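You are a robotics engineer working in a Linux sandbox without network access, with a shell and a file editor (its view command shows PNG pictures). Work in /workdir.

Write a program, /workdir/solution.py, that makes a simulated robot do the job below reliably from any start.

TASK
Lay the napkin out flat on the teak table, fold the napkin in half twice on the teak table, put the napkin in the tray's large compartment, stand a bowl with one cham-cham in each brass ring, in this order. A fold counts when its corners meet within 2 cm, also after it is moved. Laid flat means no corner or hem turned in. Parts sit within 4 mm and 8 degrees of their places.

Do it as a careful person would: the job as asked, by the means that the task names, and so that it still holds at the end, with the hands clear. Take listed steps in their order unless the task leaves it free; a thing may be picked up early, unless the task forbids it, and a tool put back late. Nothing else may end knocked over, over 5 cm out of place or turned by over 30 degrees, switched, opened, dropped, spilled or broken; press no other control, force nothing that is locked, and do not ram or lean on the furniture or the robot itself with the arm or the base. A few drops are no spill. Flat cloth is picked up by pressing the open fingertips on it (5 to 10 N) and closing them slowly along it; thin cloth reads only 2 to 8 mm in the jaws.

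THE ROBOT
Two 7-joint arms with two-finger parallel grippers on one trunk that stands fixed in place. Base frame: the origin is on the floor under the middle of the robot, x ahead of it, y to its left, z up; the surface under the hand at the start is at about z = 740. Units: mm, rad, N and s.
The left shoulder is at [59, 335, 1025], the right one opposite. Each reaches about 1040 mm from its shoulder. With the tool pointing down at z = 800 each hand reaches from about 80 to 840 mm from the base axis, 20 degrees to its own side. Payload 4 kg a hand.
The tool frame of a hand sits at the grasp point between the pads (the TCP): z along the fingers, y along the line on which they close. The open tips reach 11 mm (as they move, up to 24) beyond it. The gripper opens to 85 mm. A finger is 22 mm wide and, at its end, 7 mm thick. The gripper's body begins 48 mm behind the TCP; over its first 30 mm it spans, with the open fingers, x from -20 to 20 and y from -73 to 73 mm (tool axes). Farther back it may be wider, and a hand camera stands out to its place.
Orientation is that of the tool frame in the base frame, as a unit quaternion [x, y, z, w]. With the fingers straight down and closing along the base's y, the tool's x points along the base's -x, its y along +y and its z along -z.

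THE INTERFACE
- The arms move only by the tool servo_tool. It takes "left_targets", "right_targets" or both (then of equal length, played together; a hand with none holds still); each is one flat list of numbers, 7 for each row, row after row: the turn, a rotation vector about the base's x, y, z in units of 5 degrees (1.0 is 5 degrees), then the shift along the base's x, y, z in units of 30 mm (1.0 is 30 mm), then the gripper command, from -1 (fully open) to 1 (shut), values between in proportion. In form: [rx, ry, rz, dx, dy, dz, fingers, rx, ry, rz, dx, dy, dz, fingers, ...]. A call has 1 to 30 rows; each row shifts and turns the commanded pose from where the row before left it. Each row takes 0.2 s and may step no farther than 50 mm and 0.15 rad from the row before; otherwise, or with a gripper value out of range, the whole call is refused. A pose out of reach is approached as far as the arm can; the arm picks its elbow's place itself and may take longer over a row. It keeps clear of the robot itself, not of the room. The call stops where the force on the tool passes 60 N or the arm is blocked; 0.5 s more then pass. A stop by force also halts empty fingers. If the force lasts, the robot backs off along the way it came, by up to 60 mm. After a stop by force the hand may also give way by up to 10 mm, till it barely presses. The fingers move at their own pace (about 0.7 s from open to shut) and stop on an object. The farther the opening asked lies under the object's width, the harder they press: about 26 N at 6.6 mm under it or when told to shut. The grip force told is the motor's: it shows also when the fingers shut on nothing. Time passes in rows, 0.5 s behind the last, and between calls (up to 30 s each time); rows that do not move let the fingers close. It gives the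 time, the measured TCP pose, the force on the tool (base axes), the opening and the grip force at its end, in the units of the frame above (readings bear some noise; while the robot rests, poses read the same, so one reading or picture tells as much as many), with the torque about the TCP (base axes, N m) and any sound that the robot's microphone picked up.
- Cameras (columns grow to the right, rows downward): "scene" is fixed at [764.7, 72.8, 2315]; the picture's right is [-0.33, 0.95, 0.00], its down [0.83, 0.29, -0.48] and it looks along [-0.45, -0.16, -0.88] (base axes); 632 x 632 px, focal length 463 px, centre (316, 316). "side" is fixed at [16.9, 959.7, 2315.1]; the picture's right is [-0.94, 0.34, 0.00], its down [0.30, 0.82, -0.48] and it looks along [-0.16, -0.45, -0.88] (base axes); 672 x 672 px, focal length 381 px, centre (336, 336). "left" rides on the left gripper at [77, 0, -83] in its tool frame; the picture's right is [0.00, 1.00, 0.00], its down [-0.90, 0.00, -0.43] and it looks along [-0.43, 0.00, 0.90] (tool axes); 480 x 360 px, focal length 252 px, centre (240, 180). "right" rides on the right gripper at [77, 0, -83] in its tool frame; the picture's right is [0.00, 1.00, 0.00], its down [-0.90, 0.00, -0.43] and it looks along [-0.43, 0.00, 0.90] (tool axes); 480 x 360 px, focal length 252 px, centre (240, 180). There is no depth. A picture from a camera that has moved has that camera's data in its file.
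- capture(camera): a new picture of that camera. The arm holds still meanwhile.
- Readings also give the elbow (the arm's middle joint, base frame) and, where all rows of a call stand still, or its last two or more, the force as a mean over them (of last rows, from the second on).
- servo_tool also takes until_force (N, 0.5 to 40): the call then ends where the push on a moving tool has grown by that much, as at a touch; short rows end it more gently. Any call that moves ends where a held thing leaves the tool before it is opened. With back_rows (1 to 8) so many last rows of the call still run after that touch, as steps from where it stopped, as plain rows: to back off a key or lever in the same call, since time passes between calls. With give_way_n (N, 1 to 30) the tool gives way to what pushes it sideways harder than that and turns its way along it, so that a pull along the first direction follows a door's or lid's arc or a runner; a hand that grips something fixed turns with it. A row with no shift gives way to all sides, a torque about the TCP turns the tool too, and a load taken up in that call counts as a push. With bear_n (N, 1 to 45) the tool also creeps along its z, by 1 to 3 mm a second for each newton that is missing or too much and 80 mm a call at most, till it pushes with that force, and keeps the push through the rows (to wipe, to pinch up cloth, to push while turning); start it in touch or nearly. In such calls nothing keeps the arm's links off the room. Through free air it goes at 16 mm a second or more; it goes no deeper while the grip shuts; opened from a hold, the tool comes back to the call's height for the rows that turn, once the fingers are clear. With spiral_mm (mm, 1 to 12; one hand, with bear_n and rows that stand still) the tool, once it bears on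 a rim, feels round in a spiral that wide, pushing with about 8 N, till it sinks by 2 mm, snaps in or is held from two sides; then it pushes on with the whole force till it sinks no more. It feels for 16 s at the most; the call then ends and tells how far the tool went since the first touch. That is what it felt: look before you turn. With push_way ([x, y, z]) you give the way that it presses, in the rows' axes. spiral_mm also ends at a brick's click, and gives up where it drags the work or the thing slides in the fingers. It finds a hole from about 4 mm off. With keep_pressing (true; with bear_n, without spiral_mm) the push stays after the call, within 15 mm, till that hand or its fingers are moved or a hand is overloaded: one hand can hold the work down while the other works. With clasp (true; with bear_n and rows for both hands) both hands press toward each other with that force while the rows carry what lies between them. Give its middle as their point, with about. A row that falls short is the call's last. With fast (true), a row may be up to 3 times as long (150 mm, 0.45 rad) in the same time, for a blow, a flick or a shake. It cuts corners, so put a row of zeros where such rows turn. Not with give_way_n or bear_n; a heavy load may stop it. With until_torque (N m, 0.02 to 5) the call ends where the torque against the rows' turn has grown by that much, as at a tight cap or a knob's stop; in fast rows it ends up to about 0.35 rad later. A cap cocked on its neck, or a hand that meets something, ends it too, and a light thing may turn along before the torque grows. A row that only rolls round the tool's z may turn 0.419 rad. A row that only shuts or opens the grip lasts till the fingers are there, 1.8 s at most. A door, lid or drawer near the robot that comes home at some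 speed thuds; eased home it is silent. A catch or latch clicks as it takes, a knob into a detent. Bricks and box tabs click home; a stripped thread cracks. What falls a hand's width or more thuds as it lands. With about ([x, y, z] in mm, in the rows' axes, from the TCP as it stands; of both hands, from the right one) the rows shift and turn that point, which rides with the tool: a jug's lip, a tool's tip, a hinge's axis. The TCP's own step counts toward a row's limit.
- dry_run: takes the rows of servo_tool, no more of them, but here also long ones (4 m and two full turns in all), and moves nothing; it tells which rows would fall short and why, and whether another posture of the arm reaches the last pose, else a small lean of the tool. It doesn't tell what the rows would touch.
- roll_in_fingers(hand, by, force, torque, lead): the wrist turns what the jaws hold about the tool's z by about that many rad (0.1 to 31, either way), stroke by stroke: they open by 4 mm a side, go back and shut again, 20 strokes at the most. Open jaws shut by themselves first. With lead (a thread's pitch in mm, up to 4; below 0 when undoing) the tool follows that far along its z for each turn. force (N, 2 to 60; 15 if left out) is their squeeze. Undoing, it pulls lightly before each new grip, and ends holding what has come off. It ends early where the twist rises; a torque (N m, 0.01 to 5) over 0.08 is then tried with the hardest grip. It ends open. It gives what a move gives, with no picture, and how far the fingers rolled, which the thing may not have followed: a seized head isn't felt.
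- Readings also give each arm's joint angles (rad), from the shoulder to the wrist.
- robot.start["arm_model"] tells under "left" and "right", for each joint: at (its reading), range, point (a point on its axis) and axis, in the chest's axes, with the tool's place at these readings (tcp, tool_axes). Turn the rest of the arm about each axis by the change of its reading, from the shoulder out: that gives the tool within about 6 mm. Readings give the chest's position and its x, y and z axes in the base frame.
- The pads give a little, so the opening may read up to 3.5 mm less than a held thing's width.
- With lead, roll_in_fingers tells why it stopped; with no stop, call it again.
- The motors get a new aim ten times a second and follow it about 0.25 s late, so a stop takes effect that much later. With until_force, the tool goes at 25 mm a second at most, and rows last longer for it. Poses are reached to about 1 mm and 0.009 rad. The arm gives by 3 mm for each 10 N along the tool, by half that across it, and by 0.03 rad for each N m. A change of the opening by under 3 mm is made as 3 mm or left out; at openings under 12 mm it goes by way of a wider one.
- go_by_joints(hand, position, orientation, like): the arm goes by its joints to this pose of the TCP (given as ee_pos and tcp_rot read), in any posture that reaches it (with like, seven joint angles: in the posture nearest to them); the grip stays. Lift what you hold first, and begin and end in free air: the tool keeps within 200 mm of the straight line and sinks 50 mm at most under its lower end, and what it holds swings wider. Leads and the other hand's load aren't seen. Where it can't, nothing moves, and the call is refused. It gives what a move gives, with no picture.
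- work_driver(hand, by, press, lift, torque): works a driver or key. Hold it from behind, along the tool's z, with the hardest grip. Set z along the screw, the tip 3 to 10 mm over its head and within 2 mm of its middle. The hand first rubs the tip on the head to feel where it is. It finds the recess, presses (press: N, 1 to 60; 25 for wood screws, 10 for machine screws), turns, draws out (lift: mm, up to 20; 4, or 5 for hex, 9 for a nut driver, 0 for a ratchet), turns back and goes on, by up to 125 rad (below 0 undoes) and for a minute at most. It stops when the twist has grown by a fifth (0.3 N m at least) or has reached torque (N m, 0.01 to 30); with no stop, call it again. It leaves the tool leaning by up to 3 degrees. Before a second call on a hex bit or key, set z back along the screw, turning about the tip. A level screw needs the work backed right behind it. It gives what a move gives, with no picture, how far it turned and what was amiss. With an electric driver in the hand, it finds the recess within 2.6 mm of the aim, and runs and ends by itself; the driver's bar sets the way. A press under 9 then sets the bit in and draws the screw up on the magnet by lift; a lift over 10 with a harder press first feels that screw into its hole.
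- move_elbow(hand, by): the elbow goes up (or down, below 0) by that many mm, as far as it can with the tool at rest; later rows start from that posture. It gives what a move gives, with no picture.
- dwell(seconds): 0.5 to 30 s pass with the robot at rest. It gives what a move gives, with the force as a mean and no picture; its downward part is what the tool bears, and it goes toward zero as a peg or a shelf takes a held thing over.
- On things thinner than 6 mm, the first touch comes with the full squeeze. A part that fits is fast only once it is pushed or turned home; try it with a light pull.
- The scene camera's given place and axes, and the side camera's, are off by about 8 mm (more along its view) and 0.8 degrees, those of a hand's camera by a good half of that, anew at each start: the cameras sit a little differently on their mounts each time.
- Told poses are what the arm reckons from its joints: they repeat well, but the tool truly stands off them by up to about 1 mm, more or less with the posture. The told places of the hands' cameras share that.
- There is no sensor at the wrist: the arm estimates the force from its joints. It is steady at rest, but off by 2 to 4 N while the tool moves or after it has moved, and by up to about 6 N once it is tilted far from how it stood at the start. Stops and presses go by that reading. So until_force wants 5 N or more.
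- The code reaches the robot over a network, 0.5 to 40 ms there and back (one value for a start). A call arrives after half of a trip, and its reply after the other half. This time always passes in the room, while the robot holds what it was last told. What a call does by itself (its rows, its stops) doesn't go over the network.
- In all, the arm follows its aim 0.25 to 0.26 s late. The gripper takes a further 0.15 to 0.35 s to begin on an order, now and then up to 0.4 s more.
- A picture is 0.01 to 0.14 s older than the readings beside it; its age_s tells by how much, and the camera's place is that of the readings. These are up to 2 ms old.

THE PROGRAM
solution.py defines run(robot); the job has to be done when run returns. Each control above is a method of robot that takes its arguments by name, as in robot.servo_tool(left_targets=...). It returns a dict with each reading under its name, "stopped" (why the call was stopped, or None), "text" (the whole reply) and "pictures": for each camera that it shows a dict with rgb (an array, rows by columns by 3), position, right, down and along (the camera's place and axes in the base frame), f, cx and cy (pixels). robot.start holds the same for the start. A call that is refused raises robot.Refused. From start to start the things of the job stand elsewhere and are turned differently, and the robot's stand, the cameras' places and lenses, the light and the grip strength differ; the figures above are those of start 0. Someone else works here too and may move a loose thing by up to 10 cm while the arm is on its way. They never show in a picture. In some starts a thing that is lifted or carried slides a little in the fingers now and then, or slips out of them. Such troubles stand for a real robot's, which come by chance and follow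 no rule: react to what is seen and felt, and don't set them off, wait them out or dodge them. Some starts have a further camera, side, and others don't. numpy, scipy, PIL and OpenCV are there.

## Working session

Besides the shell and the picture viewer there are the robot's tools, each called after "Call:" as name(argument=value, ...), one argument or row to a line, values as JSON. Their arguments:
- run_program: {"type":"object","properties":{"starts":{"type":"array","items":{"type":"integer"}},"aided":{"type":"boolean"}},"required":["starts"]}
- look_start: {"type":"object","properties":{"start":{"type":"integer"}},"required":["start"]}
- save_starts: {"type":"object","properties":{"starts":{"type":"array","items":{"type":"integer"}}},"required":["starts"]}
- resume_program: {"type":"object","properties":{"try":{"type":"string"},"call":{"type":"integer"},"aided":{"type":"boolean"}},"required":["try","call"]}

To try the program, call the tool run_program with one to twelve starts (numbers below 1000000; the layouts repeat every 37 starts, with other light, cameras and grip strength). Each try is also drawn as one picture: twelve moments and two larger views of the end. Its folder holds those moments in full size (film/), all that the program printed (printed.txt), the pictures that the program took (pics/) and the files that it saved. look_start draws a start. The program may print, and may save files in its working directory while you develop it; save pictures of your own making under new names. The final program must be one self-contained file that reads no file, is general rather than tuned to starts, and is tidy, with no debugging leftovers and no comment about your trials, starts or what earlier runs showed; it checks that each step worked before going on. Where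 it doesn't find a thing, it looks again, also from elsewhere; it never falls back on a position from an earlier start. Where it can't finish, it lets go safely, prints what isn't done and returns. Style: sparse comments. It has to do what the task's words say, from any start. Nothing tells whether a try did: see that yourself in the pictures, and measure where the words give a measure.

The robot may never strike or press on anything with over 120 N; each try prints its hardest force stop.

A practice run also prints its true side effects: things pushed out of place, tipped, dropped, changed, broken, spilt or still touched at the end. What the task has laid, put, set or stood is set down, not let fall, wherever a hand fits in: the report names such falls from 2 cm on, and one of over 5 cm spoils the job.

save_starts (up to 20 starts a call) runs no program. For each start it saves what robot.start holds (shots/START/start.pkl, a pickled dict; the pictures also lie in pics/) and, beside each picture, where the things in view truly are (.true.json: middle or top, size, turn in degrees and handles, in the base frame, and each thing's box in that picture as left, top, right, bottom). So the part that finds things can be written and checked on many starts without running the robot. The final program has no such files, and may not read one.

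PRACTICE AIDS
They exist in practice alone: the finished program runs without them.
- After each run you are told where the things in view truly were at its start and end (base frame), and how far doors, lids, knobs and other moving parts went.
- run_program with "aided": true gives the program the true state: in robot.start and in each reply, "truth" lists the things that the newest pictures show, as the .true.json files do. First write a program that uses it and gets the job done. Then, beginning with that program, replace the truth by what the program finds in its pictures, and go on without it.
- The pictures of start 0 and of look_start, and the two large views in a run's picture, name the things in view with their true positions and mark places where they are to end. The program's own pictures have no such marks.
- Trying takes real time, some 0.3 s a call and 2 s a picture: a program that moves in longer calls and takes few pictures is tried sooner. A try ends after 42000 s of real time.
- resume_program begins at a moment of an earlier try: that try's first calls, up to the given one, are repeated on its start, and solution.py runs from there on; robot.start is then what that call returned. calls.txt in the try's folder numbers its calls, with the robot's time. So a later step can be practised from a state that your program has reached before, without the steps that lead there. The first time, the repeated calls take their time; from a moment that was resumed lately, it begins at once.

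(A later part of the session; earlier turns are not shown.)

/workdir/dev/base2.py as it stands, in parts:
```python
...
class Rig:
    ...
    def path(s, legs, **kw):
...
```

Call:
run_program(
  starts=[1,2,3,7,9,11,13,21,22,23,25,33],
  aided=true,
)

```text
start 1: the program ran to its end; ended at 75 s after 46 calls; force stops 0; side effects: none; picture: runs/016_start1/film.png
truly, at the start (base frame, mm): napkin middle [558.0, -28.0, 768.0], its own corners [[661.0, -33.0, 741.0], [591.0, 54.0, 741.0], [510.0, 58.0, 741.0], [485.0, -127.0, 741.0]], 23% lying open; teak table top [683.0, 8.0, 740.0], turned 90.0 degrees; tray's large compartment top [634.0, -300.0, 744.0], turned 90.0 degrees; steel katori bowl middle [475.0, 394.0, 754.0], turned 109.0 degrees; coconut cham-cham middle [708.0, 294.0, 755.0], turned -160.0 degrees; steel katori bowl middle [500.0, 271.0, 754.0], turned -52.0 degrees; coconut cham-cham middle [727.0, 242.0, 755.0], turned -160.0 degrees; sweets plate middle [717.0, 268.0, 748.0], turned 110.0 degrees; teal tray middle [583.0, -300.0, 749.0], turned -90.0 degrees; large brass crown middle [605.0, 605.0, 747.0], turned -90.0 degrees; chrome bezel middle [715.0, 572.0, 743.0], turned -90.0 degrees; stove knob middle [805.0, 575.0, 751.0], turned -55.0 degrees
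truly, at the end (base frame, mm): napkin middle [558.0, -28.0, 768.0], its own corners [[661.0, -33.0, 741.0], [591.0, 54.0, 741.0], [510.0, 58.0, 741.0], [485.0, -127.0, 741.0]], 23% lying open; teak table top [683.0, 8.0, 740.0], turned 90.0 degrees; tray's large compartment top [634.0, -300.0, 744.0], turned 90.0 degrees; steel katori bowl middle [475.0, 394.0, 754.0], turned 109.0 degrees; coconut cham-cham middle [475.0, 396.0, 754.0], turned -160.0 degrees; steel katori bowl middle [500.0, 271.0, 754.0], turned -52.0 degrees; coconut cham-cham middle [500.0, 271.0, 754.0], turned -160.0 degrees; sweets plate middle [717.0, 268.0, 748.0], turned 110.0 degrees; large brass crown middle [605.0, 605.0, 747.0], turned -90.0 degrees; chrome bezel middle [715.0, 572.0, 743.0], turned -90.0 degrees; teal tray middle [583.0, -300.0, 749.0], turned -90.0 degrees; stove knob middle [805.0, 575.0, 751.0], turned -55.0 degrees; burner body middle [605.0, 725.0, 754.0], turned -90.0 degrees

start 2: the program ran to its end; ended at 138 s after 90 calls; force stops 0; side effects: none; picture: runs/016_start2/film.png
truly, at the start (base frame, mm): napkin middle [533.0, -120.0, 766.0], its own corners [[630.0, -144.0, 741.0], [563.0, -73.0, 741.0], [528.0, -30.0, 741.0], [452.0, -220.0, 741.0]], 25% lying open; teak table top [583.0, -142.0, 740.0], turned 90.0 degrees; tray's large compartment top [534.0, -450.0, 744.0], turned 90.0 degrees; steel katori bowl middle [398.0, 240.0, 754.0], turned 144.0 degrees; coconut cham-cham middle [613.0, 137.0, 755.0], turned 157.0 degrees; steel katori bowl middle [408.0, 67.0, 754.0], turned 107.0 degrees; coconut cham-cham middle [592.0, 86.0, 755.0], turned 157.0 degrees; teal tray middle [483.0, -450.0, 749.0], turned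 -90.0 degrees; sweets plate middle [602.0, 111.0, 748.0], turned 67.0 degrees; chrome bezel middle [615.0, 422.0, 743.0], turned -90.0 degrees; large brass crown middle [505.0, 455.0, 747.0], turned -90.0 degrees; stove knob middle [705.0, 425.0, 751.0], turned -55.0 degrees
truly, at the end (base frame, mm): napkin middle [533.0, -120.0, 766.0], its own corners [[630.0, -144.0, 741.0], [563.0, -73.0, 741.0], [528.0, -30.0, 741.0], [453.0, -222.0, 741.0]], 26% lying open; tray's large compartment top [534.0, -450.0, 744.0], turned 90.0 degrees; steel katori bowl middle [368.0, -116.0, 754.0], turned 142.0 degrees; coconut cham-cham middle [367.0, -116.0, 754.0], turned 152.0 degrees; steel katori bowl middle [370.0, -117.0, 779.0], turned 100.0 degrees; coconut cham-cham middle [362.0, -112.0, 779.0], turned 145.0 degrees; teal tray middle [483.0, -450.0, 749.0], turned -90.0 degrees; large brass crown middle [505.0, 455.0, 747.0], turned -90.0 degrees; burner body middle [505.0, 575.0, 754.0], turned -90.0 degrees; chrome bezel middle [615.0, 422.0, 743.0], turned -90.0 degrees; blue spill dish middle [652.0, 550.0, 747.0], turned -90.0 degrees; stove knob middle [705.0, 425.0, 751.0], turned -55.0 degrees; table stove middle [585.0, 760.0, 775.0], turned -90.0 degrees

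start 3: the program ran to its end; ended at 145 s after 80 calls; force stops 0; side effects: none; picture: runs/016_start3/film.png
truly, at the start (base frame, mm): napkin middle [395.0, 90.0, 767.0], its own corners [[482.0, 33.0, 741.0], [439.0, 132.0, 742.0], [392.0, 205.0, 741.0], [290.0, 13.0, 741.0]], 26% lying open; teak table top [483.0, 8.0, 740.0], turned 90.0 degrees; tray's large compartment top [434.0, -300.0, 744.0], turned 90.0 degrees; steel katori bowl middle [268.0, 447.0, 754.0], turned 66.0 degrees; coconut cham-cham middle [456.0, 315.0, 755.0], turned -176.0 degrees; steel katori bowl middle [279.0, 324.0, 754.0], turned 40.0 degrees; coconut cham-cham middle [460.0, 260.0, 755.0], turned -176.0 degrees; sweets plate middle [458.0, 287.0, 748.0], turned 94.0 degrees; teal tray middle [383.0, -300.0, 749.0], turned -90.0 degrees; chrome bezel middle [515.0, 572.0, 743.0], turned -90.0 degrees; large brass crown middle [405.0, 605.0, 747.0], turned -90.0 degrees; stove knob middle [605.0, 575.0, 751.0], turned -55.0 degrees
truly, at the end (base frame, mm): napkin middle [395.0, 90.0, 767.0], its own corners [[482.0, 33.0, 741.0], [439.0, 132.0, 742.0], [392.0, 205.0, 741.0], [290.0, 13.0, 741.0]], 26% lying open; teak table top [483.0, 8.0, 740.0], turned 90.0 degrees; tray's large compartment top [435.0, -300.0, 744.0], turned 90.0 degrees; steel katori bowl middle [285.0, -352.0, 759.0], turned 66.0 degrees; coconut cham-cham middle [456.0, 315.0, 755.0], turned -176.0 degrees; steel katori bowl middle [330.0, 295.0, 754.0], turned 24.0 degrees; coconut cham-cham middle [381.0, 253.0, 752.0], turned -71.0 degrees; teal tray middle [384.0, -301.0, 749.0], turned -90.0 degrees

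start 7: the program ran to its end; ended at 94 s after 78 calls; force stops 0; side effects: none; picture: runs/016_start7/film.png
truly, at the start (base frame, mm): napkin middle [377.0, -29.0, 766.0], its own corners [[459.0, -96.0, 741.0], [426.0, 4.0, 741.0], [397.0, 89.0, 746.0], [271.0, -101.0, 741.0]], 27% lying open; teak table top [483.0, 8.0, 740.0], turned 90.0 degrees; tray's large compartment top [434.0, -300.0, 744.0], turned 90.0 degrees; steel katori bowl middle [255.0, 422.0, 754.0], turned -137.0 degrees; coconut cham-cham middle [427.0, 290.0, 755.0], turned 157.0 degrees; steel katori bowl middle [242.0, 170.0, 754.0], turned 152.0 degrees; coconut cham-cham middle [405.0, 239.0, 755.0], turned 157.0 degrees; sweets plate middle [416.0, 265.0, 748.0], turned 67.0 degrees; teal tray middle [383.0, -300.0, 749.0], turned -90.0 degrees; chrome bezel middle [515.0, 572.0, 743.0], turned -90.0 degrees; large brass crown middle [405.0, 605.0, 747.0], turned -90.0 degrees; stove knob middle [605.0, 575.0, 751.0], turned -55.0 degrees
truly, at the end (base frame, mm): napkin middle [377.0, -29.0, 766.0], its own corners [[459.0, -96.0, 741.0], [426.0, 4.0, 741.0], [397.0, 89.0, 746.0], [271.0, -101.0, 741.0]], 27% lying open; teak table top [483.0, 8.0, 740.0], turned 90.0 degrees; tray's large compartment top [434.0, -300.0, 744.0], turned 90.0 degrees; steel katori bowl middle [255.0, 422.0, 754.0], turned -137.0 degrees; coconut cham-cham middle [427.0, 290.0, 755.0], turned 157.0 degrees; steel katori bowl middle [271.0, 241.0, 754.0], turned 149.0 degrees; coconut cham-cham middle [405.0, 239.0, 755.0], turned 157.0 degrees; sweets plate middle [416.0, 265.0, 748.0], turned 67.0 degrees; teal tray middle [383.0, -300.0, 749.0], turned -90.0 degrees

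start 9: the program ran to its end; ended at 68 s after 66 calls; force stops 0; side effects: none; picture: runs/016_start9/film.png
truly, at the start (base frame, mm): napkin middle [389.0, 10.0, 764.0], its own corners [[458.0, -56.0, 741.0], [462.0, 50.0, 741.0], [422.0, 112.0, 741.0], [275.0, -48.0, 741.0]], 23% lying open; teak table top [483.0, 58.0, 740.0], turned 90.0 degrees; tray's large compartment top [434.0, -250.0, 744.0], turned 90.0 degrees; steel katori bowl middle [376.0, 472.0, 754.0], turned 4.0 degrees; coconut cham-cham middle [560.0, 372.0, 755.0], turned 142.0 degrees; steel katori bowl middle [298.0, 350.0, 754.0], turned 105.0 degrees; coconut cham-cham middle [527.0, 328.0, 755.0], turned 142.0 degrees; sweets plate middle [543.0, 350.0, 748.0], turned 52.0 degrees; chrome bezel middle [515.0, 622.0, 743.0], turned -90.0 degrees; stove knob middle [605.0, 625.0, 751.0], turned -55.0 degrees; large brass crown middle [405.0, 655.0, 747.0], turned -90.0 degrees; teal tray middle [383.0, -250.0, 749.0], turned -90.0 degrees; blue spill dish middle [552.0, 750.0, 747.0], turned -90.0 degrees
truly, at the end (base frame, mm): napkin middle [389.0, 10.0, 764.0], its own corners [[458.0, -56.0, 741.0], [462.0, 50.0, 741.0], [422.0, 112.0, 741.0], [275.0, -48.0, 741.0]], 23% lying open; teak table top [483.0, 58.0, 740.0], turned 90.0 degrees; tray's large compartment top [434.0, -250.0, 744.0], turned 90.0 degrees; steel katori bowl middle [376.0, 472.0, 754.0], turned 4.0 degrees; coconut cham-cham middle [560.0, 372.0, 755.0], turned 142.0 degrees; steel katori bowl middle [298.0, 350.0, 754.0], turned 105.0 degrees; coconut cham-cham middle [527.0, 328.0, 755.0], turned 142.0 degrees; sweets plate middle [543.0, 350.0, 748.0], turned 52.0 degrees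; large brass crown middle [405.0, 655.0, 747.0], turned -90.0 degrees; chrome bezel middle [515.0, 622.0, 743.0], turned -90.0 degrees; teal tray middle [383.0, -250.0, 749.0], turned -90.0 degrees; stove knob middle [605.0, 625.0, 751.0], turned -55.0 degrees; burner body middle [405.0, 775.0, 754.0], turned -90.0 degrees

start 11: the program ran to its end; ended at 152 s after 90 calls; force stops 0; side effects: none; picture: runs/016_start11/film.png
truly, at the start (base frame, mm): napkin middle [628.0, -113.0, 765.0], its own corners [[734.0, -132.0, 741.0], [714.0, -39.0, 741.0], [588.0, -21.0, 742.0], [547.0, -219.0, 741.0]], 29% lying open; teak table top [683.0, -92.0, 740.0], turned 90.0 degrees; tray's large compartment top [634.0, -400.0, 744.0], turned 90.0 degrees; steel katori bowl middle [517.0, 344.0, 754.0], turned -40.0 degrees; coconut cham-cham middle [727.0, 206.0, 755.0], turned -154.0 degrees; steel katori bowl middle [482.0, 144.0, 754.0], turned -150.0 degrees; coconut cham-cham middle [751.0, 156.0, 755.0], turned -154.0 degrees; teal tray middle [583.0, -400.0, 749.0], turned -90.0 degrees; sweets plate middle [739.0, 181.0, 748.0], turned 116.0 degrees; large brass crown middle [605.0, 505.0, 747.0], turned -90.0 degrees; chrome bezel middle [715.0, 472.0, 743.0], turned -90.0 degrees
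truly, at the end (base frame, mm): napkin middle [628.0, -113.0, 765.0], its own corners [[734.0, -132.0, 741.0], [714.0, -39.0, 741.0], [588.0, -21.0, 742.0], [547.0, -219.0, 741.0]], 29% lying open; teak table top [683.0, -92.0, 740.0], turned 90.0 degrees; tray's large compartment top [634.0, -400.0, 744.0], turned 90.0 degrees; steel katori bowl middle [481.0, -451.0, 758.0], turned -45.0 degrees; coconut cham-cham middle [481.0, -451.0, 758.0], turned -158.0 degrees; steel katori bowl middle [481.0, -349.0, 758.0], turned -150.0 degrees; coconut cham-cham middle [481.0, -349.0, 758.0], turned -154.0 degrees; teal tray middle [583.0, -400.0, 749.0], turned -90.0 degrees; large brass crown middle [605.0, 505.0, 747.0], turned -90.0 degrees; burner body middle [605.0, 625.0, 754.0], turned -90.0 degrees; chrome bezel middle [715.0, 472.0, 743.0], turned -90.0 degrees

start 13: the program ran to its end; ended at 97 s after 67 calls; force stops 0; side effects: none; picture: runs/016_start13/film.png
truly, at the start (base frame, mm): napkin middle [624.0, 314.0, 763.0], its own corners [[704.0, 241.0, 741.0], [688.0, 343.0, 740.0], [637.0, 405.0, 741.0], [510.0, 240.0, 741.0]], 30% lying open; teak table top [683.0, 308.0, 740.0], turned 90.0 degrees; tray's large compartment top [634.0, 0.0, 744.0], turned 90.0 degrees; steel katori bowl middle [487.0, 676.0, 754.0], turned 100.0 degrees; coconut cham-cham middle [716.0, 561.0, 755.0], turned -155.0 degrees; steel katori bowl middle [477.0, 558.0, 754.0], turned 179.0 degrees; coconut cham-cham middle [739.0, 511.0, 755.0], turned -155.0 degrees; teal tray middle [583.0, 0.0, 749.0], turned -90.0 degrees
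truly, at the end (base frame, mm): napkin middle [624.0, 314.0, 763.0], its own corners [[704.0, 241.0, 741.0], [688.0, 343.0, 740.0], [637.0, 405.0, 741.0], [510.0, 240.0, 741.0]], 30% lying open; teak table top [683.0, 308.0, 740.0], turned 90.0 degrees; tray's large compartment top [634.0, 0.0, 744.0], turned 90.0 degrees; steel katori bowl middle [429.0, 687.0, 754.0], turned 119.0 degrees; coconut cham-cham middle [648.0, 609.0, 750.0], turned -145.0 degrees; steel katori bowl middle [480.0, 51.0, 758.0], turned -180.0 degrees; coconut cham-cham middle [482.0, 51.0, 758.0], turned -154.0 degrees; teal tray middle [583.0, 0.0, 749.0], turned -90.0 degrees

start 21: the program ran to its end; ended at 60 s after 46 calls; force stops 0; side effects: none; picture: runs/016_start21/film.png
truly, at the start (base frame, mm): napkin middle [410.0, -228.0, 764.0], its own corners [[496.0, -292.0, 741.0], [470.0, -189.0, 741.0], [443.0, -129.0, 741.0], [284.0, -282.0, 741.0]], 26% lying open; teak table top [533.0, -242.0, 740.0], turned 90.0 degrees; tray's large compartment top [484.0, -550.0, 744.0], turned 90.0 degrees; steel katori bowl middle [335.0, 143.0, 754.0], turned 150.0 degrees; coconut cham-cham middle [548.0, 109.0, 755.0], turned 150.0 degrees; steel katori bowl middle [364.0, -7.0, 754.0], turned -150.0 degrees; coconut cham-cham middle [521.0, 61.0, 755.0], turned 150.0 degrees; sweets plate middle [535.0, 85.0, 748.0], turned 60.0 degrees; teal tray middle [433.0, -550.0, 749.0], turned -90.0 degrees; chrome bezel middle [565.0, 322.0, 743.0], turned -90.0 degrees; large brass crown middle [455.0, 355.0, 747.0], turned -90.0 degrees; stove knob middle [655.0, 325.0, 751.0], turned -55.0 degrees
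truly, at the end (base frame, mm): napkin middle [410.0, -228.0, 764.0], its own corners [[496.0, -292.0, 741.0], [470.0, -189.0, 741.0], [443.0, -129.0, 741.0], [284.0, -282.0, 741.0]], 26% lying open; teak table top [533.0, -242.0, 740.0], turned 90.0 degrees; tray's large compartment top [484.0, -550.0, 744.0], turned 90.0 degrees; steel katori bowl middle [335.0, 143.0, 754.0], turned 150.0 degrees; coconut cham-cham middle [335.0, 143.0, 754.0], turned 150.0 degrees; steel katori bowl middle [364.0, -7.0, 754.0], turned -150.0 degrees; coconut cham-cham middle [364.0, -7.0, 754.0], turned 150.0 degrees; sweets plate middle [535.0, 85.0, 748.0], turned 60.0 degrees; teal tray middle [433.0, -550.0, 749.0], turned -90.0 degrees; large brass crown middle [455.0, 355.0, 747.0], turned -90.0 degrees; chrome bezel middle [565.0, 322.0, 743.0], turned -90.0 degrees; stove knob middle [655.0, 325.0, 751.0], turned -55.0 degrees; burner body middle [455.0, 475.0, 754.0], turned -90.0 degrees

start 22: the program ran to its end; ended at 148 s after 90 calls; force stops 0; side effects: none; picture: runs/016_start22/film.png
truly, at the start (base frame, mm): napkin middle [686.0, -104.0, 767.0], its own corners [[774.0, -157.0, 741.0], [722.0, -62.0, 740.0], [677.0, -6.0, 741.0], [586.0, -186.0, 748.0]], 24% lying open; teak table top [733.0, -142.0, 740.0], turned 90.0 degrees; tray's large compartment top [684.0, -450.0, 744.0], turned 90.0 degrees; steel katori bowl middle [515.0, 267.0, 754.0], turned -65.0 degrees; coconut cham-cham middle [675.0, 169.0, 755.0], turned -162.0 degrees; steel katori bowl middle [504.0, 80.0, 754.0], turned 83.0 degrees; coconut cham-cham middle [692.0, 117.0, 755.0], turned -162.0 degrees; teal tray middle [633.0, -450.0, 749.0],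 turned -90.0 degrees; sweets plate middle [684.0, 143.0, 748.0], turned 108.0 degrees
truly, at the end (base frame, mm): napkin middle [686.0, -103.0, 767.0], its own corners [[774.0, -157.0, 741.0], [722.0, -62.0, 740.0], [677.0, -6.0, 741.0], [586.0, -186.0, 748.0]], 24% lying open; teak table top [733.0, -142.0, 740.0], turned 90.0 degrees; tray's large compartment top [684.0, -450.0, 744.0], turned 90.0 degrees; steel katori bowl middle [531.0, -500.0, 758.0], turned -65.0 degrees; coconut cham-cham middle [531.0, -500.0, 758.0], turned -162.0 degrees; steel katori bowl middle [531.0, -399.0, 758.0], turned 81.0 degrees; coconut cham-cham middle [531.0, -399.0, 758.0], turned -163.0 degrees; teal tray middle [633.0, -450.0, 749.0], turned -90.0 degrees; large brass crown middle [655.0, 455.0, 747.0], turned -90.0 degrees; burner body middle [655.0, 575.0, 754.0], turned -90.0 degrees

start 23: the program ran to its end; ended at 54 s after 66 calls; force stops 0; side effects: none; picture: runs/016_start23/film.png
truly, at the start (base frame, mm): napkin middle [549.0, 280.0, 767.0], its own corners [[641.0, 223.0, 741.0], [594.0, 319.0, 741.0], [543.0, 412.0, 741.0], [447.0, 202.0, 741.0]], 29% lying open; teak table top [683.0, 208.0, 740.0], turned 90.0 degrees; tray's large compartment top [634.0, -100.0, 744.0], turned 90.0 degrees; steel katori bowl middle [483.0, 599.0, 754.0], turned 121.0 degrees; coconut cham-cham middle [676.0, 520.0, 755.0], turned 166.0 degrees; steel katori bowl middle [458.0, 464.0, 754.0], turned -112.0 degrees; coconut cham-cham middle [663.0, 467.0, 755.0], turned 166.0 degrees; teal tray middle [583.0, -100.0, 749.0], turned -90.0 degrees; sweets plate middle [669.0, 494.0, 748.0], turned 76.0 degrees; large brass crown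 middle [605.0, 805.0, 747.0], turned -90.0 degrees; chrome bezel middle [715.0, 772.0, 743.0], turned -90.0 degrees
truly, at the end (base frame, mm): napkin middle [549.0, 280.0, 767.0], its own corners [[641.0, 223.0, 741.0], [594.0, 319.0, 741.0], [543.0, 412.0, 741.0], [447.0, 202.0, 741.0]], 29% lying open; teak table top [683.0, 208.0, 740.0], turned 90.0 degrees; tray's large compartment top [634.0, -100.0, 744.0], turned 90.0 degrees; steel katori bowl middle [483.0, 599.0, 754.0], turned 121.0 degrees; coconut cham-cham middle [676.0, 520.0, 755.0], turned 166.0 degrees; steel katori bowl middle [458.0, 464.0, 754.0], turned -112.0 degrees; coconut cham-cham middle [663.0, 467.0, 755.0], turned 166.0 degrees; sweets plate middle [669.0, 494.0, 748.0], turned 76.0 degrees; large brass crown middle [605.0, 805.0, 747.0], turned -90.0 degrees; chrome bezel middle [715.0, 772.0, 743.0], turned -90.0 degrees

start 25: the program ran to its end; ended at 131 s after 78 calls; force stops 0; side effects: none; picture: runs/016_start25/film.png
truly, at the start (base frame, mm): napkin middle [337.0, -46.0, 763.0], its own corners [[424.0, -115.0, 741.0], [403.0, -17.0, 741.0], [369.0, 60.0, 741.0], [213.0, -90.0, 741.0]], 27% lying open; teak table top [483.0, -42.0, 740.0], turned 90.0 degrees; tray's large compartment top [434.0, -350.0, 744.0], turned 90.0 degrees; steel katori bowl middle [318.0, 373.0, 754.0], turned 28.0 degrees; coconut cham-cham middle [537.0, 253.0, 755.0], turned -162.0 degrees; steel katori bowl middle [315.0, 255.0, 754.0], turned -178.0 degrees; coconut cham-cham middle [554.0, 200.0, 755.0], turned -162.0 degrees; sweets plate middle [546.0, 227.0, 748.0], turned 108.0 degrees; teal tray middle [383.0, -350.0, 749.0], turned -90.0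 degrees; chrome bezel middle [515.0, 522.0, 743.0], turned -90.0 degrees; stove knob middle [605.0, 525.0, 751.0], turned -55.0 degrees; large brass crown middle [405.0, 555.0, 747.0], turned -90.0 degrees
truly, at the end (base frame, mm): napkin middle [337.0, -46.0, 763.0], its own corners [[424.0, -115.0, 741.0], [403.0, -17.0, 741.0], [369.0, 60.0, 741.0], [213.0, -90.0, 741.0]], 27% lying open; tray's large compartment top [434.0, -350.0, 744.0], turned 90.0 degrees; steel katori bowl middle [281.0, -401.0, 758.0], turned 30.0 degrees; coconut cham-cham middle [385.0, 336.0, 750.0], turned -163.0 degrees; steel katori bowl middle [282.0, -300.0, 758.0], turned -178.0 degrees; coconut cham-cham middle [282.0, -300.0, 758.0], turned -162.0 degrees; teal tray middle [383.0, -350.0, 749.0], turned -90.0 degrees

start 33: the program ran to its end; ended at 70 s after 66 calls; force stops 0; side effects: none; picture: runs/016_start33/film.png
truly, at the start (base frame, mm): napkin middle [395.0, 12.0, 764.0], its own corners [[493.0, -27.0, 741.0], [421.0, 62.0, 741.0], [397.0, 109.0, 741.0], [317.0, -88.0, 741.0]], 24% lying open; teak table top [483.0, 58.0, 740.0], turned 90.0 degrees; tray's large compartment top [434.0, -250.0, 744.0], turned 90.0 degrees; steel katori bowl middle [278.0, 474.0, 754.0], turned -15.0 degrees; coconut cham-cham middle [433.0, 336.0, 755.0], turned 144.0 degrees; steel katori bowl middle [250.0, 309.0, 754.0], turned -177.0 degrees; coconut cham-cham middle [401.0, 291.0, 755.0], turned 144.0 degrees; stove knob middle [605.0, 625.0, 751.0], turned -55.0 degrees; chrome bezel middle [515.0, 622.0, 743.0], turned -90.0 degrees; large brass crown middle [405.0, 655.0, 747.0], turned -90.0 degrees; blue spill dish middle [552.0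, 750.0, 747.0], turned -90.0 degrees; burner body middle [405.0, 775.0, 754.0], turned -90.0 degrees; sweets plate middle [417.0, 314.0, 748.0], turned 54.0 degrees; teal tray middle [383.0, -250.0, 749.0], turned -90.0 degrees; stove leaflet middle [714.0, 880.0, 887.0], turned -90.0 degrees
truly, at the end (base frame, mm): napkin middle [395.0, 12.0, 764.0], its own corners [[493.0, -27.0, 741.0], [421.0, 62.0, 741.0], [397.0, 109.0, 741.0], [317.0, -88.0, 741.0]], 24% lying open; teak table top [483.0, 58.0, 740.0], turned 90.0 degrees; tray's large compartment top [434.0, -250.0, 744.0], turned 90.0 degrees; steel katori bowl middle [278.0, 474.0, 754.0], turned -15.0 degrees; coconut cham-cham middle [433.0, 336.0, 755.0], turned 144.0 degrees; steel katori bowl middle [250.0, 309.0, 754.0], turned -177.0 degrees; coconut cham-cham middle [401.0, 291.0, 755.0], turned 144.0 degrees; sweets plate middle [417.0, 314.0, 748.0], turned 54.0 degrees; large brass crown middle [405.0, 655.0, 747.0], turned -90.0 degrees; chrome bezel middle [515.0, 622.0, 743.0], turned -90.0 degrees; teal tray middle [383.0, -250.0, 749.0], turned -90.0 degrees; burner body middle [405.0, 775.0, 754.0], turned -90.0 degrees; stove knob middle [605.0, 625.0, 751.0], turned -55.0 degrees
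```

```bash
cd /workdir; for s in 2 3 7 9 23 33; do echo == $s; grep -n -m2 -B2 -A3 '!' runs/016_start$s/log.txt | cut -c1-420; done
```

```text
== 2
1-go 15 5s 2.2 None {'left': ([532.1, 246.0, 1064.2], [0.4, 1.1, 0.5], 85.2, 0.0), 'right': ([519.2, -289.2, 1055.1], [0.0, 1.2, -0.2], 85.2, 0.1)}
2:   ! ['right hand out of reach, approached as far as the arm can: row 7 (row 7: joint 6, 7 at its end (1 is at the shoulder); short by 10.0 mm and 0.07 rad)']
3-   sync left [ 540.  330. 1100.   90.    0.    0.   85.]
4-     -> [ 5.3210e+02  2.4600e+02  1.0529e+03  4.8400e+01 -2.0000e-01  1.0000e-01
5-  8.5000e+01]
--
10-look right ov1 [([[630, -144, 741], [563, -73, 741], [528, -30, 741], [452, -220, 741]], 0.25)]
11-go 9 1s 2.9 None {'left': ([527.1, 271.6, 1071.5], [-0.9, 0.9, 0.9], 85.2, 0.0), 'right': ([518.9, -289.6, 1055.3], [0.2, 0.1, -0.9], 85.2, 0.0)}
12:   ! ['right hand out of reach, approached as far as the arm can: row 1 (row 1: joint 6, 7 at its end (1 is at the shoulder); short by 39.0 mm and 0.122 rad)']
13-   sync left [ 500.  420. 1100.   90.    0.  -25.   85.]
14-     -> [ 5.2710e+02  2.7090e+02  1.0602e+03  5.4300e+01  2.0000e-01 -3.6000e+00
15-  8.5000e+01]
== 3
26-look left plate [([[482, 33, 741], [439, 132, 742], [392, 205, 741], [290, 13, 741]], 0.26)]
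27-go 14 4s 45.1 None {'left': ([457.3, 327.7, 854.4], [-0.4, 1.5, 0.5], 55.2, 0.1)}
28:   ! ['left hand out of reach, approached as far as the arm can: row 8 (row 8: joint 1, 7 at its end (1 is at the shoulder); short by 3.0 mm and 0.07 rad)']
29-   sync left [456. 315. 815.   4.   0.   0.  40.]
30-     -> [ 4.572e+02  3.242e+02  8.320e+02  3.660e+01 -3.000e-01 -8.900e+00
31-  4.000e+01]
32-look left sweet [([[482, 33, 741], [439, 132, 742], [392, 205, 741], [290, 13, 741]], 0.26)]
33-go 7 3s 46.3 None {'left': ([457.7, 325.6, 849.6], [0.8, -0.4, 1.2], 40.0, 0.0)}
34:   ! ['left hand out of reach, approached as far as the arm can: row 1 (row 1: joint 1, 7 at its end (1 is at the shoulder); short by 6.0 mm and 0.052 rad)']
35-   sync left [456. 315. 750.   4.   0.   0.  40.]
36-     -> [ 4.576e+02  3.225e+02  8.272e+02  3.360e+01 -4.000e-01 -7.900e+00
37-  4.000e+01]
== 7
1-go 15 5s 2.2 None {'left': ([495.1, 323.1, 1092.5], [-0.6, -0.5, -0.3], 85.1, 0.1), 'right': ([533.0, -181.0, 1076.4], [2.5, 3.0, -1.9], 85.1, 0.0)}
2:   ! ['left hand out of reach, approached as far as the arm can: row 8 (row 8: joint 6, 7 at its end (1 is at the shoulder); short by 9.0 mm and 0.122 rad)']
3-   sync left [ 540.  330. 1100.   90.    0.    0.   85.]
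4-     -> [4.9510e+02 3.2310e+02 1.0812e+03 4.8400e+01 1.0000e-01 0.0000e+00
5- 8.5000e+01]
--
10-look right ov1 [([[459, -96, 741], [426, 4, 741], [397, 89, 746], [271, -101, 741]], 0.27)]
11-go 9 1s 2.9 None {'left': ([494.0, 325.7, 1092.5], [0.9, 0.8, -1.3], 85.1, 0.0), 'right': ([535.2, -157.7, 1081.6], [-0.1, 0.2, -0.3], 85.1, 0.0)}
12:   ! ['left hand out of reach, approached as far as the arm can: row 1 (row 1: joint 6, 7 at its end (1 is at the shoulder); short by 12.0 mm and 0.105 rad)']
13-   sync left [ 500.  420. 1100.   90.    0.  -25.   85.]
14-     -> [ 4.9400e+02  3.2560e+02  1.0812e+03  4.8900e+01 -1.0000e-01 -6.0000e-01
15-  8.5000e+01]
== 9
1-go 14 5s 2.4 None {'left': ([538.9, 370.1, 1062.1], [1.1, -0.5, -0.2], 85.1, 0.1), 'right': ([504.1, -146.3, 1095.2], [-0.2, 0.8, 0.3], 85.1, 0.0)}
2:   ! ['left hand out of reach, approached as far as the arm can: row 7 (row 7: joint 6, 7 at its end (1 is at the shoulder); short by 4.0 mm and 0.035 rad)']
3-   sync left [ 540.  330. 1100.   90.    0.    0.   85.]
4-     -> [5.3890e+02 3.7010e+02 1.0508e+03 5.0600e+01 1.0000e-01 2.0000e-01
5- 8.5000e+01]
--
10-look right ov1 [([[458, -56, 741], [462, 50, 741], [422, 112, 741], [275, -48, 741]], 0.23)]
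11-go 9 2s 3.2 None {'left': ([537.3, 371.9, 1062.4], [1.3, -1.0, 0.2], 85.1, 0.0), 'right': ([510.0, -127.5, 1097.3], [-0.2, 0.6, 1.6], 85.1, 0.1)}
12:   ! ['left hand out of reach, approached as far as the arm can: row 1 (row 1: joint 6, 7 at its end (1 is at the shoulder); short by 10.0 mm and 0.105 rad)']
13-   sync left [ 500.  420. 1100.   90.    0.  -25.   85.]
14-     -> [ 5.3740e+02  3.7180e+02  1.0511e+03  5.0900e+01  3.0000e-01 -5.0000e-01
15-  8.5000e+01]
== 23
1-go 15 6s 2.9 None {'left': ([518.7, 422.0, 1083.4], [-0.6, 0.5, 1.8], 85.3, 0.0), 'right': ([490.0, -143.2, 1075.2], [-0.6, 2.3, -0.8], 85.3, 0.1)}
2:   ! ['left hand out of reach, approached as far as the arm can: row 9 (row 9: joint 6, 7 at its end (1 is at the shoulder); short by 17.0 mm and 0.105 rad)']
3-   sync left [ 540.  330. 1100.   90.    0.    0.   85.]
4-     -> [ 5.1870e+02  4.2200e+02  1.0721e+03  5.6600e+01  1.0000e-01 -1.0000e-01
5-  8.5000e+01]
--
10-look right ov1 [([[641, 223, 741], [594, 319, 741], [543, 412, 741], [447, 202, 741]], 0.29)]
11-go 8 1s 3.7 None {'left': ([517.5, 422.5, 1083.6], [-0.5, -0.1, 1.6], 85.3, 0.0), 'right': ([497.6, -120.8, 1081.3], [1.2, -0.5, -0.6], 85.3, 0.1)}
12:   ! ['left hand out of reach, approached as far as the arm can: row 1 (row 1: joint 6, 7 at its end (1 is at the shoulder); short by 5.0 mm and 0.122 rad)']
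13-   sync left [ 500.  420. 1100.   90.    0.  -25.   85.]
14-     -> [ 5.1750e+02  4.2250e+02  1.0723e+03  5.6600e+01  1.0000e-01 -2.0000e-01
15-  8.5000e+01]
== 33
1-go 15 5s 2.6 None {'left': ([543.4, 419.5, 1070.4], [-0.3, 0.3, 0.6], 85.2, 0.0), 'right': ([505.5, -159.4, 1102.6], [0.7, -1.5, -1.4], 85.2, 0.1)}
2:   ! ['left hand out of reach, approached as far as the arm can: row 8 (row 8: joint 6, 7 at its end (1 is at the shoulder); short by 5.0 mm and 0.035 rad)']
3-   sync left [ 540.  330. 1100.   90.    0.    0.   85.]
4-     -> [ 5.4350e+02  4.1950e+02  1.0591e+03  5.3300e+01  4.0000e-01 -1.0000e-01
5-  8.5000e+01]
--
10-look right ov1 [([[493, -27, 741], [421, 62, 741], [397, 109, 741], [317, -88, 741]], 0.24)]
11-go 8 2s 3.3 None {'left': ([541.9, 419.2, 1070.6], [0.0, -1.1, 0.7], 85.2, 0.0), 'right': ([511.2, -134.9, 1104.8], [1.3, -1.4, -0.3], 85.2, 0.1)}
12:   ! ['left hand out of reach, approached as far as the arm can: row 1 (row 1: joint 6, 7 at its end (1 is at the shoulder); short by 9.0 mm and 0.122 rad)']
13-   sync left [ 500.  420. 1100.   90.   -0.  -25.   85.]
14-     -> [ 5.4200e+02  4.1920e+02  1.0593e+03  5.3700e+01  3.0000e-01 -1.0000e-01
15-  8.5000e+01]
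```

```bash
cd /workdir && python3 - <<'EOF'
import pickle,numpy as np
for s in list(range(40))+[74,111,148]:
    d=pickle.load(open(f'shots/{s}/start.pkl','rb'))
    print(s,*[f"{np.round(d[h+'_ee_pos']).astype(int)} {np.round(d[h+'_joint angles'],1)}" for h in ('left','right')])
print(set(str(np.round(pickle.load(open(f'shots/{s}/start.pkl','rb'))['chest position'])) for s in range(40)))
EOF
for s in 1 11 13 21 22 25; do echo == $s; grep '!' runs/016_start$s/log.txt | cut -c1-220 | head -4; done
```

```text
0 [ 477  261 1052] [-0.3  0.3 -0.6  1.5  0.2  1.4  2.8] [ 515 -172 1035] [-0.1  0.5 -0.8  1.3  0.4  1.4  2.5]
1 [566 299 989] [-0.5  0.8 -1.1  1.3  0.7  1.4  2.6] [ 531 -117  993] [ 0.1  0.6 -0.6  1.3  0.3  1.3  2.5]
2 [ 523  149 1009] [-0.   0.6 -0.7  1.3  0.4  1.4  2.5] [ 502 -376 1002] [ 0.7  0.7  1.4  1.6 -0.6  1.4 -2.4]
3 [ 440  319 1069] [-0.9  0.6 -1.5  1.6  0.6  1.5  2.5] [ 443 -125 1048] [ 0.1  0.4 -0.6  1.5  0.2  1.4  2.4]
4 [ 430  161 1067] [ 0.   0.3 -0.5  1.5  0.1  1.4  2.6] [ 440 -135 1089] [ 0.1  0.3 -0.6  1.4  0.2  1.5  2.5]
5 [ 478  258 1027] [-0.3  0.4 -0.7  1.5  0.2  1.3  2.7] [ 430 -163 1096] [-0.2  0.3 -0.8  1.4  0.2  1.5  2.5]
6 [ 444  118 1065] [ 0.   0.4 -0.7  1.4  0.3  1.4  2.4] [ 477 -262 1058] [-0.6  0.6 -1.3  1.5  0.6  1.5  2.4]
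7 [ 442  315 1072] [ 0.8  0.2  1.   1.6 -0.2  1.4 -2.9] [ 522 -150 1020] [-0.   0.6 -0.7  1.3  0.4  1.4  2.5]
8 [ 505  200 1026] [-0.1  0.5 -0.7  1.4  0.3  1.4  2.6] [ 485 -246 1015] [-0.5  0.6 -1.2  1.5  0.6  1.4  2.4]
9 [ 540  421 1000] [ 0.3  0.5  0.8  1.4 -0.4  1.3 -2.6] [ 454  -71 1074] [ 0.4  0.4 -0.3  1.3  0.1  1.5  2.5]
10 [ 430  162 1079] [-0.1  0.3 -0.7  1.5  0.2  1.4  2.5] [ 505 -202 1040] [-0.2  0.5 -0.9  1.4  0.4  1.4  2.5]
11 [ 490  234 1052] [-0.   0.3 -0.4  1.4  0.1  1.4  2.8] [ 492 -230 1009] [-0.4  0.6 -1.1  1.5  0.5  1.4  2.4]
12 [ 518  164 1001] [-0.   0.5 -0.6  1.4  0.3  1.3  2.6] [ 488 -239 1010] [-0.4  0.5 -1.   1.5  0.5  1.3  2.5]
13 [ 422  449 1076] [ 0.5  0.2  1.   1.6 -0.2  1.4 -2.6] [ 376    9 1076] [ 0.8  0.4  0.   1.3 -0.   1.5  2.3]
14 [ 500  213 1044] [-0.1  0.4 -0.5  1.4  0.2  1.4  2.7] [ 487 -241  989] [-0.5  0.6 -1.1  1.6  0.5  1.3  2.5]
15 [ 416  196 1072] [-0.1  0.2 -0.5  1.6  0.1  1.4  2.7] [ 479 -256 1031] [-0.6  0.6 -1.2  1.5  0.5  1.4  2.5]
16 [ 504  204 1029] [-0.3  0.5 -0.9  1.4  0.4  1.4  2.5] [ 508 -192 1011] [-0.2  0.6 -0.9  1.4  0.4  1.4  2.5]
17 [ 497  220 1030] [-0.3  0.5 -0.9  1.4  0.4  1.4  2.6] [ 449 -100 1070] [ 0.3  0.4 -0.3  1.4  0.1  1.4  2.5]
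18 [ 507  195 1022] [-0.1  0.5 -0.7  1.4  0.3  1.3  2.6] [ 489 -236 1039] [-0.5  0.6 -1.1  1.5  0.5  1.4  2.5]
19 [ 523  147 1002] [-0.   0.6 -0.7  1.3  0.4  1.3  2.5] [ 465 -282 1095] [-0.7  0.5 -1.3  1.4  0.5  1.6  2.5]
20 [511 185 991] [-0.1  0.5 -0.6  1.5  0.3  1.3  2.6] [ 477 -260 1058] [-0.6  0.6 -1.3  1.5  0.6  1.5  2.4]
21 [ 458   47 1004] [ 0.4  0.5 -0.3  1.4  0.2  1.3  2.4] [ 484 -398  988] [ 0.5  0.4  0.9  1.7 -0.4  1.2 -2.6]
22 [ 447  107 1052] [ 0.1  0.4 -0.7  1.4  0.3  1.4  2.4] [ 451 -304 1044] [-0.8  0.7 -1.5  1.6  0.7  1.5  2.4]
23 [ 482  578 1039] [-0.1  0.5  0.7  1.3 -0.3  1.4 -2.4] [376 -13 994] [ 0.8  0.4 -0.   1.6  0.   1.2  2.3]
24 [ 485  398 1059] [ 0.2  0.3  0.6  1.5 -0.2  1.4 -2.8] [ 535  -94 1015] [ 0.2  0.6 -0.6  1.2  0.3  1.4  2.4]
25 [ 515  291 1029] [-0.6  0.7 -1.3  1.4  0.7  1.5  2.5] [ 512 -182  994] [-0.2  0.6 -0.8  1.4  0.4  1.3  2.5]
26 [ 466  279 1030] [-0.7  0.5 -1.2  1.6  0.5  1.4  2.5] [ 518 -165 1038] [-0.1  0.6 -0.8  1.3  0.4  1.4  2.5]
27 [ 542  -39 1068] [ 0.7  0.8  0.1  0.6 -0.   1.7  2.5] [ 448 -439 1083] [ 0.5  0.3  1.   1.5 -0.3  1.5 -2.6]
28 [490 236 989] [-0.5  0.7 -1.3  1.6  0.7  1.4  2.3] [ 522 -151 1016] [-0.   0.6 -0.7  1.3  0.3  1.4  2.5]
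29 [ 478  259 1072] [-0.1  0.3 -0.4  1.4  0.1  1.4  2.9] [ 446 -111 1042] [ 0.1  0.4 -0.6  1.4  0.2  1.4  2.4]
30 [ 512  181 1042] [-0.1  0.5 -0.6  1.3  0.3  1.4  2.6] [ 473 -267 1086] [-0.6  0.5 -1.3  1.4  0.5  1.6  2.5]
31 [ 488  239 1011] [-0.2  0.4 -0.6  1.5  0.2  1.3  2.7] [ 420 -188 1069] [-0.3  0.3 -0.8  1.6  0.2  1.4  2.6]
32 [ 494  226 1001] [-0.2  0.5 -0.7  1.5  0.3  1.3  2.6] [ 514 -175 1008] [-0.2  0.6 -0.8  1.4  0.4  1.4  2.5]
33 [ 550  550 1011] [-0.1  0.6  0.7  1.2 -0.4  1.4 -2.4] [ 449  -94 1090] [ 0.3  0.4 -0.4  1.3  0.1  1.5  2.5]
34 [ 477  261 1080] [-0.4  0.4 -0.8  1.4  0.3  1.5  2.7] [ 525 -137  999] [-0.   0.6 -0.7  1.3  0.4  1.3  2.5]
35 [536 324 999] [-0.5  0.6 -0.9  1.4  0.4  1.3  2.8] [ 510 -186 1045] [-0.2  0.5 -0.8  1.3  0.4  1.4  2.5]
36 [ 485  366 1001] [ 0.4  0.4  0.7  1.6 -0.2  1.2 -2.8] [ 374  -37 1077] [ 0.7  0.3 -0.1  1.4  0.   1.4  2.4]
37 [ 417  195 1075] [ 0.   0.2 -0.4  1.6  0.1  1.4  2.7] [ 521 -154  998] [-0.1  0.6 -0.7  1.4  0.4  1.3  2.5]
38 [ 494  310 1012] [-0.6  0.5 -1.1  1.5  0.5  1.3  2.6] [ 449  -98 1064] [ 0.3  0.4 -0.4  1.4  0.1  1.4  2.5]
39 [ 454   71 1022] [ 0.3  0.5 -0.5  1.4  0.2  1.3  2.4] [ 486 -380 1089] [ 0.7  0.5  1.3  1.4 -0.4  1.6 -2.6]
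74 [ 518  277 1052] [-0.4  0.5 -0.9  1.4  0.4  1.5  2.7] [ 520 -160 1012] [-0.   0.5 -0.6  1.4  0.3  1.3  2.5]
111 [ 492  232 1027] [-0.5  0.6 -1.3  1.5  0.6  1.5  2.4] [ 429 -166 1067] [-0.2  0.3 -0.8  1.5  0.2  1.4  2.5]
148 [ 476  262 1083] [-0.5  0.4 -1.   1.4  0.4  1.5  2.6] [ 497 -220 1021] [-0.4  0.6 -1.1  1.5  0.5  1.4  2.4]
{'[   0.   -0. 1025.]', '[  -0.    0. 1025.]', '[  -0.   -0. 1024.]', '[   0.    0. 1025.]', '[  -0.   -0. 1025.]'}
== 1
== 11
== 13
   ! ['left hand out of reach, approached as far as the arm can: row 9 (row 9: joint 6, 7 at its end (1 is at the shoulder); short by 13.0 mm and 0.122 rad)']
   ! ['left hand out of reach, approached as far as the arm can: row 1 (row 1: joint 6, 7 at its end (1 is at the shoulder); short by 8.0 mm and 0.122 rad)']
   ! ['right hand out of reach, approached as far as the arm can: row 10 (row 10: the arm would meet the other arm; short by 27.0 mm and 0.087 rad)']
   ! ['right hand out of reach, approached as far as the arm can: row 1 (row 1: the arm would meet the other arm; short by 2.0 mm and 0.122 rad)']
== 21
   ! ['right hand out of reach, approached as far as the arm can: row 7 (row 7: joint 6, 7 at its end (1 is at the shoulder); short by 5.0 mm and 0.035 rad)']
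   ! ['right hand out of reach, approached as far as the arm can: row 1 (row 1: joint 6, 7 at its end (1 is at the shoulder); short by 40.0 mm and 0.122 rad)']
   ! ['right hand out of reach, approached as far as the arm can: row 1 (row 1: joint 6, 7 at its end (1 is at the shoulder); short by 10.0 mm and 0.122 rad)']
   ! ['right hand out of reach, approached as far as the arm can: row 11 (row 11: joint 6, 7 at its end (1 is at the shoulder); short by 2.0 mm and 0.07 rad)']
== 22
== 25
   ! ['left hand out of reach, approached as far as the arm can: row 6 (row 6: joint 1, 7 at its end (1 is at the shoulder); short by 22.0 mm and 0.0 rad)']
   ! ['left hand out of reach, approached as far as the arm can: row 1 (row 1: joint 1, 7 at its end (1 is at the shoulder); short by 22.0 mm and 0.017 rad)']
   ! ['left hand out of reach, approached as far as the arm can: row 1 (row 1: joint 1, 7 at its end (1 is at the shoulder); short by 7.0 mm and 0.07 rad)']
```

```bash
cd /workdir && python3 - <<'EOF'
import pickle,numpy as np,glob,os
for s in (3,22):
    for f in sorted(glob.glob(f'runs/016_start{s}/cap*'))[:34]:
        d=pickle.load(open(f,'rb'));h=os.path.basename(f).split('_')[2]
        print(s,os.path.basename(f)[4:-4],np.round(d[h+'_ee_pos']).astype(int),np.round(d[h+'_joint angles'],1),np.round(d[h+'_elbow']).astype(int))
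EOF
```

```text
3 000_left_ov1 [ 540  331 1110] [-0.5  0.5 -0.9  1.1  0.4  1.7  1.2] [ 246  435 1388]
3 001_right_ov1 [ 540 -200 1111] [ 0.1  0.5 -0.3  1.1  0.1  1.6  1.2] [ 248 -312 1401]
3 002_left_ov2 [ 500  426 1110] [-1.   0.6 -1.1  1.1  0.1  1.7  1.6] [ 186  544 1364]
3 003_right_ov2 [ 541  -14 1111] [ 0.2  0.5 -0.4  1.1 -0.2  1.4  1.1] [ 269 -302 1389]
3 004_right_nap0 [329   6 972] [ 0.7  0.1 -0.2  2.3  0.   0.2 -0. ] [  84 -315 1445]
3 005_right_nap1 [393  89 969] [ 0.6  0.8 -0.6  1.1  0.4  1.5  2.5] [ 303 -181 1335]
3 006_right_nap2 [395  24 958] [ 0.3  0.4 -0.4  1.8 -0.3  0.7  1.2] [ 208 -288 1416]
3 007_right_tray [ 383 -366  940] [-0.6  0.3 -0.2  2.  -0.4  1.1  2.2] [ 161 -412 1425]
3 008_right_rings [ 274 -292  856] [ 0.7  0.2  0.5  2.5 -0.   0.5 -0.2] [ 126 -286 1438]
3 009_left_nap0 [327 141 981] [-1.  -0.6 -1.   2.4 -1.1  1.   1.3] [ -68  125 1369]
3 010_left_nap1 [393  92 968] [-2.3 -0.4 -2.7  1.6 -0.2  1.2  3.1] [ 158  192 1410]
3 011_left_nap2 [396 158 956] [-2.5 -0.3 -2.4  2.  -0.8  1.1  2.1] [ 149  238 1426]
3 012_left_plate [459 348 875] [-3.  -0.7 -2.3  1.8 -0.9  1.3  2.7] [ 321  279 1351]
3 013_left_sweet [457 328 854] [-3.1 -0.5 -2.8  1.9 -0.4  0.8  3.1] [ 263  296 1392]
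3 014_left_held [458 326 896] [-2.9 -0.4 -2.7  1.9 -0.4  0.9  3.1] [ 235  277 1404]
3 015_left_bowl [271 481 855] [-3.1 -1.  -1.5  2.2 -0.9  1.5  1.4] [ 409  291 1257]
3 016_left_sweet [460 260 837] [-2.9 -0.5 -3.   1.9 -0.1  0.7  3.1] [ 261  268 1389]
3 017_left_held [460 260 819] [-2.9 -0.6 -3.   2.  -0.1  0.6  3.1] [ 275  267 1382]
3 018_left_bowl [336 305 815] [-3.1 -0.4 -3.   2.4 -0.1  0.4  3.1] [ 217  298 1414]
3 019_left_overbowl [268 448 821] [-2.9 -0.5 -2.   2.5 -0.9  0.6  2.4] [ 262  267 1389]
3 020_left_carry [566  50 802] [-2.2 -1.1 -2.   1.3 -1.   1.3  0.9] [ 265    4 1195]
3 021_left_set [565 108 861] [-2.5 -0.9 -2.2  1.6 -1.2  1.3  2.2] [ 314  124 1290]
3 022_right_overbowl [565  52 820] [ 0.7  1.   0.1  1.  -0.1  1.1  1.8] [ 330 -109 1261]
3 023_right_carry [ 284 -350  806] [-0.2  0.4 -0.1  2.5  0.1  0.3  2.3] [ 203 -360 1419]
3 024_right_set [ 283 -408  861] [-1.6  1.3 -1.7  2.2  0.9  1.3  1. ] [  33 -730 1155]
3 025_left_overbowl [279 324 822] [-2.7 -0.3 -2.5  2.5 -0.6  0.4  3.1] [ 180  250 1421]
3 026_left_carry [ 282 -247  807] [-1.8 -1.  -2.6  1.1 -0.5  1.1  1.5] [ 109  -22 1251]
3 027_left_set [ 282 -190  861] [-1.8 -0.6 -2.7  1.8 -1.   0.6  1.4] [ 107   82 1362]
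22 000_left_ov1 [ 540  329 1112] [-0.2  0.4 -0.3  1.1  0.1  1.6  1.5] [ 228  367 1409]
22 001_right_ov1 [ 540 -200 1110] [-0.2  0.6 -0.9  1.   0.5  1.7  1. ] [ 285 -378 1377]
22 002_left_ov2 [ 500  424 1111] [-0.7  0.5 -0.3  1.2 -0.3  1.7  1.9] [ 202  451 1402]
22 003_right_ov2 [ 540  -15 1110] [-0.1  0.7 -1.1  1.1  0.3  1.4  0.8] [ 320 -367 1353]
22 004_right_nap0 [ 586 -141  972] [ 0.1  0.4 -0.4  1.9  0.5  0.3 -0.4] [ 206 -329 1419]
22 005_right_nap1 [ 674 -108  967] [ 0.2  1.1 -1.   0.5  0.8  1.8  2.6] [ 430 -282 1219]
22 006_right_nap2 [ 688 -171  957] [-0.3  1.  -1.   0.9  0.4  1.4  1.2] [ 404 -439 1241]
22 007_right_tray [ 634 -517  940] [-0.8  1.1 -1.   0.7  0.4  1.7  1.7] [ 324 -600 1211]
22 008_right_rings [ 478 -450  840] [-0.7  0.5 -0.4  2.3  0.3  0.   0.1] [ 203 -458 1400]
22 009_left_nap0 [598 -43 972] [ 0.5  0.5 -0.1  1.6  0.1  0.4 -0.1] [ 243  228 1390]
22 010_left_nap1 [640 -74 962] [ 0.4  1.  -0.7  0.6  0.6  1.5  2.6] [ 392  196 1246]
22 011_left_nap2 [685 -38 958] [ 0.2  1.1 -0.6  0.6  0.2  1.3  1.1] [ 420  263 1233]
22 012_left_plate [682 202 876] [-0.3  1.  -0.7  1.   0.2  1.2  1.4] [ 401  440 1246]
22 013_left_sweet [674 169 838] [-0.   1.1 -0.7  1.   0.6  1.3  2.2] [ 425  342 1234]
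22 014_left_held [674 169 820] [-0.   1.1 -0.7  1.   0.7  1.3  2.2] [ 431  344 1224]
22 015_left_bowl [514 324 865] [-0.7  0.8 -0.8  1.7  0.1  0.9  1.7] [ 270  532 1329]
22 016_left_sweet [690 116 838] [ 0.1  1.1 -0.7  0.8  0.6  1.4  2.2] [ 438  294 1207]
22 017_left_held [691 117 820] [ 0.1  1.2 -0.7  0.8  0.6  1.3  2.2] [ 441  292 1200]
22 018_left_bowl [503 137 865] [-0.3  0.7 -0.7  1.8  0.1  0.7  1.3] [ 317  429 1343]
22 019_left_overbowl [514 267 822] [-0.3  0.7 -0.6  1.8  0.6  0.8  1.7] [ 327  408 1340]
22 020_left_carry [ 525 -104  802] [ 0.5  1.1 -0.6  1.   0.5  1.2  1.3] [ 381  150 1229]
22 021_left_set [525 -46 862] [ 0.1  0.8 -0.7  1.5  0.2  0.7  0.9] [ 371  304 1307]
22 022_right_overbowl [ 526 -104  821] [-0.   0.9 -0.9  1.5  0.8  1.1  1.3] [ 398 -353 1274]
22 023_right_carry [ 533 -502  806] [-0.9  1.  -1.   1.6  0.9  1.1  2. ] [ 275 -603 1262]
22 024_right_set [ 534 -560  861] [-1.1  1.1 -1.   1.2  0.4  1.4  1.8] [ 233 -659 1222]
22 025_left_overbowl [503  79 821] [ 0.1  0.8 -0.7  1.6  0.6  1.   1.3] [ 371  304 1308]
22 026_left_carry [ 526 -104  803] [ 0.5  1.1 -0.7  1.   0.6  1.2  1.3] [ 392  159 1219]
22 027_left_set [526 -46 862] [ 0.1  0.9 -0.8  1.5  0.3  0.7  0.8] [ 382  321 1296]
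22 028_right_overbowl [ 527 -104  821] [-0.1  1.  -0.9  1.5  0.8  1.1  1.3] [ 400 -355 1272]
22 029_right_carry [ 533 -399  806] [-0.7  0.9 -1.   1.7  0.9  1.   1.8] [ 312 -557 1274]
22 030_right_set [ 534 -456  862] [-1.   1.  -1.1  1.4  0.4  1.2  1.6] [ 242 -639 1245]
```

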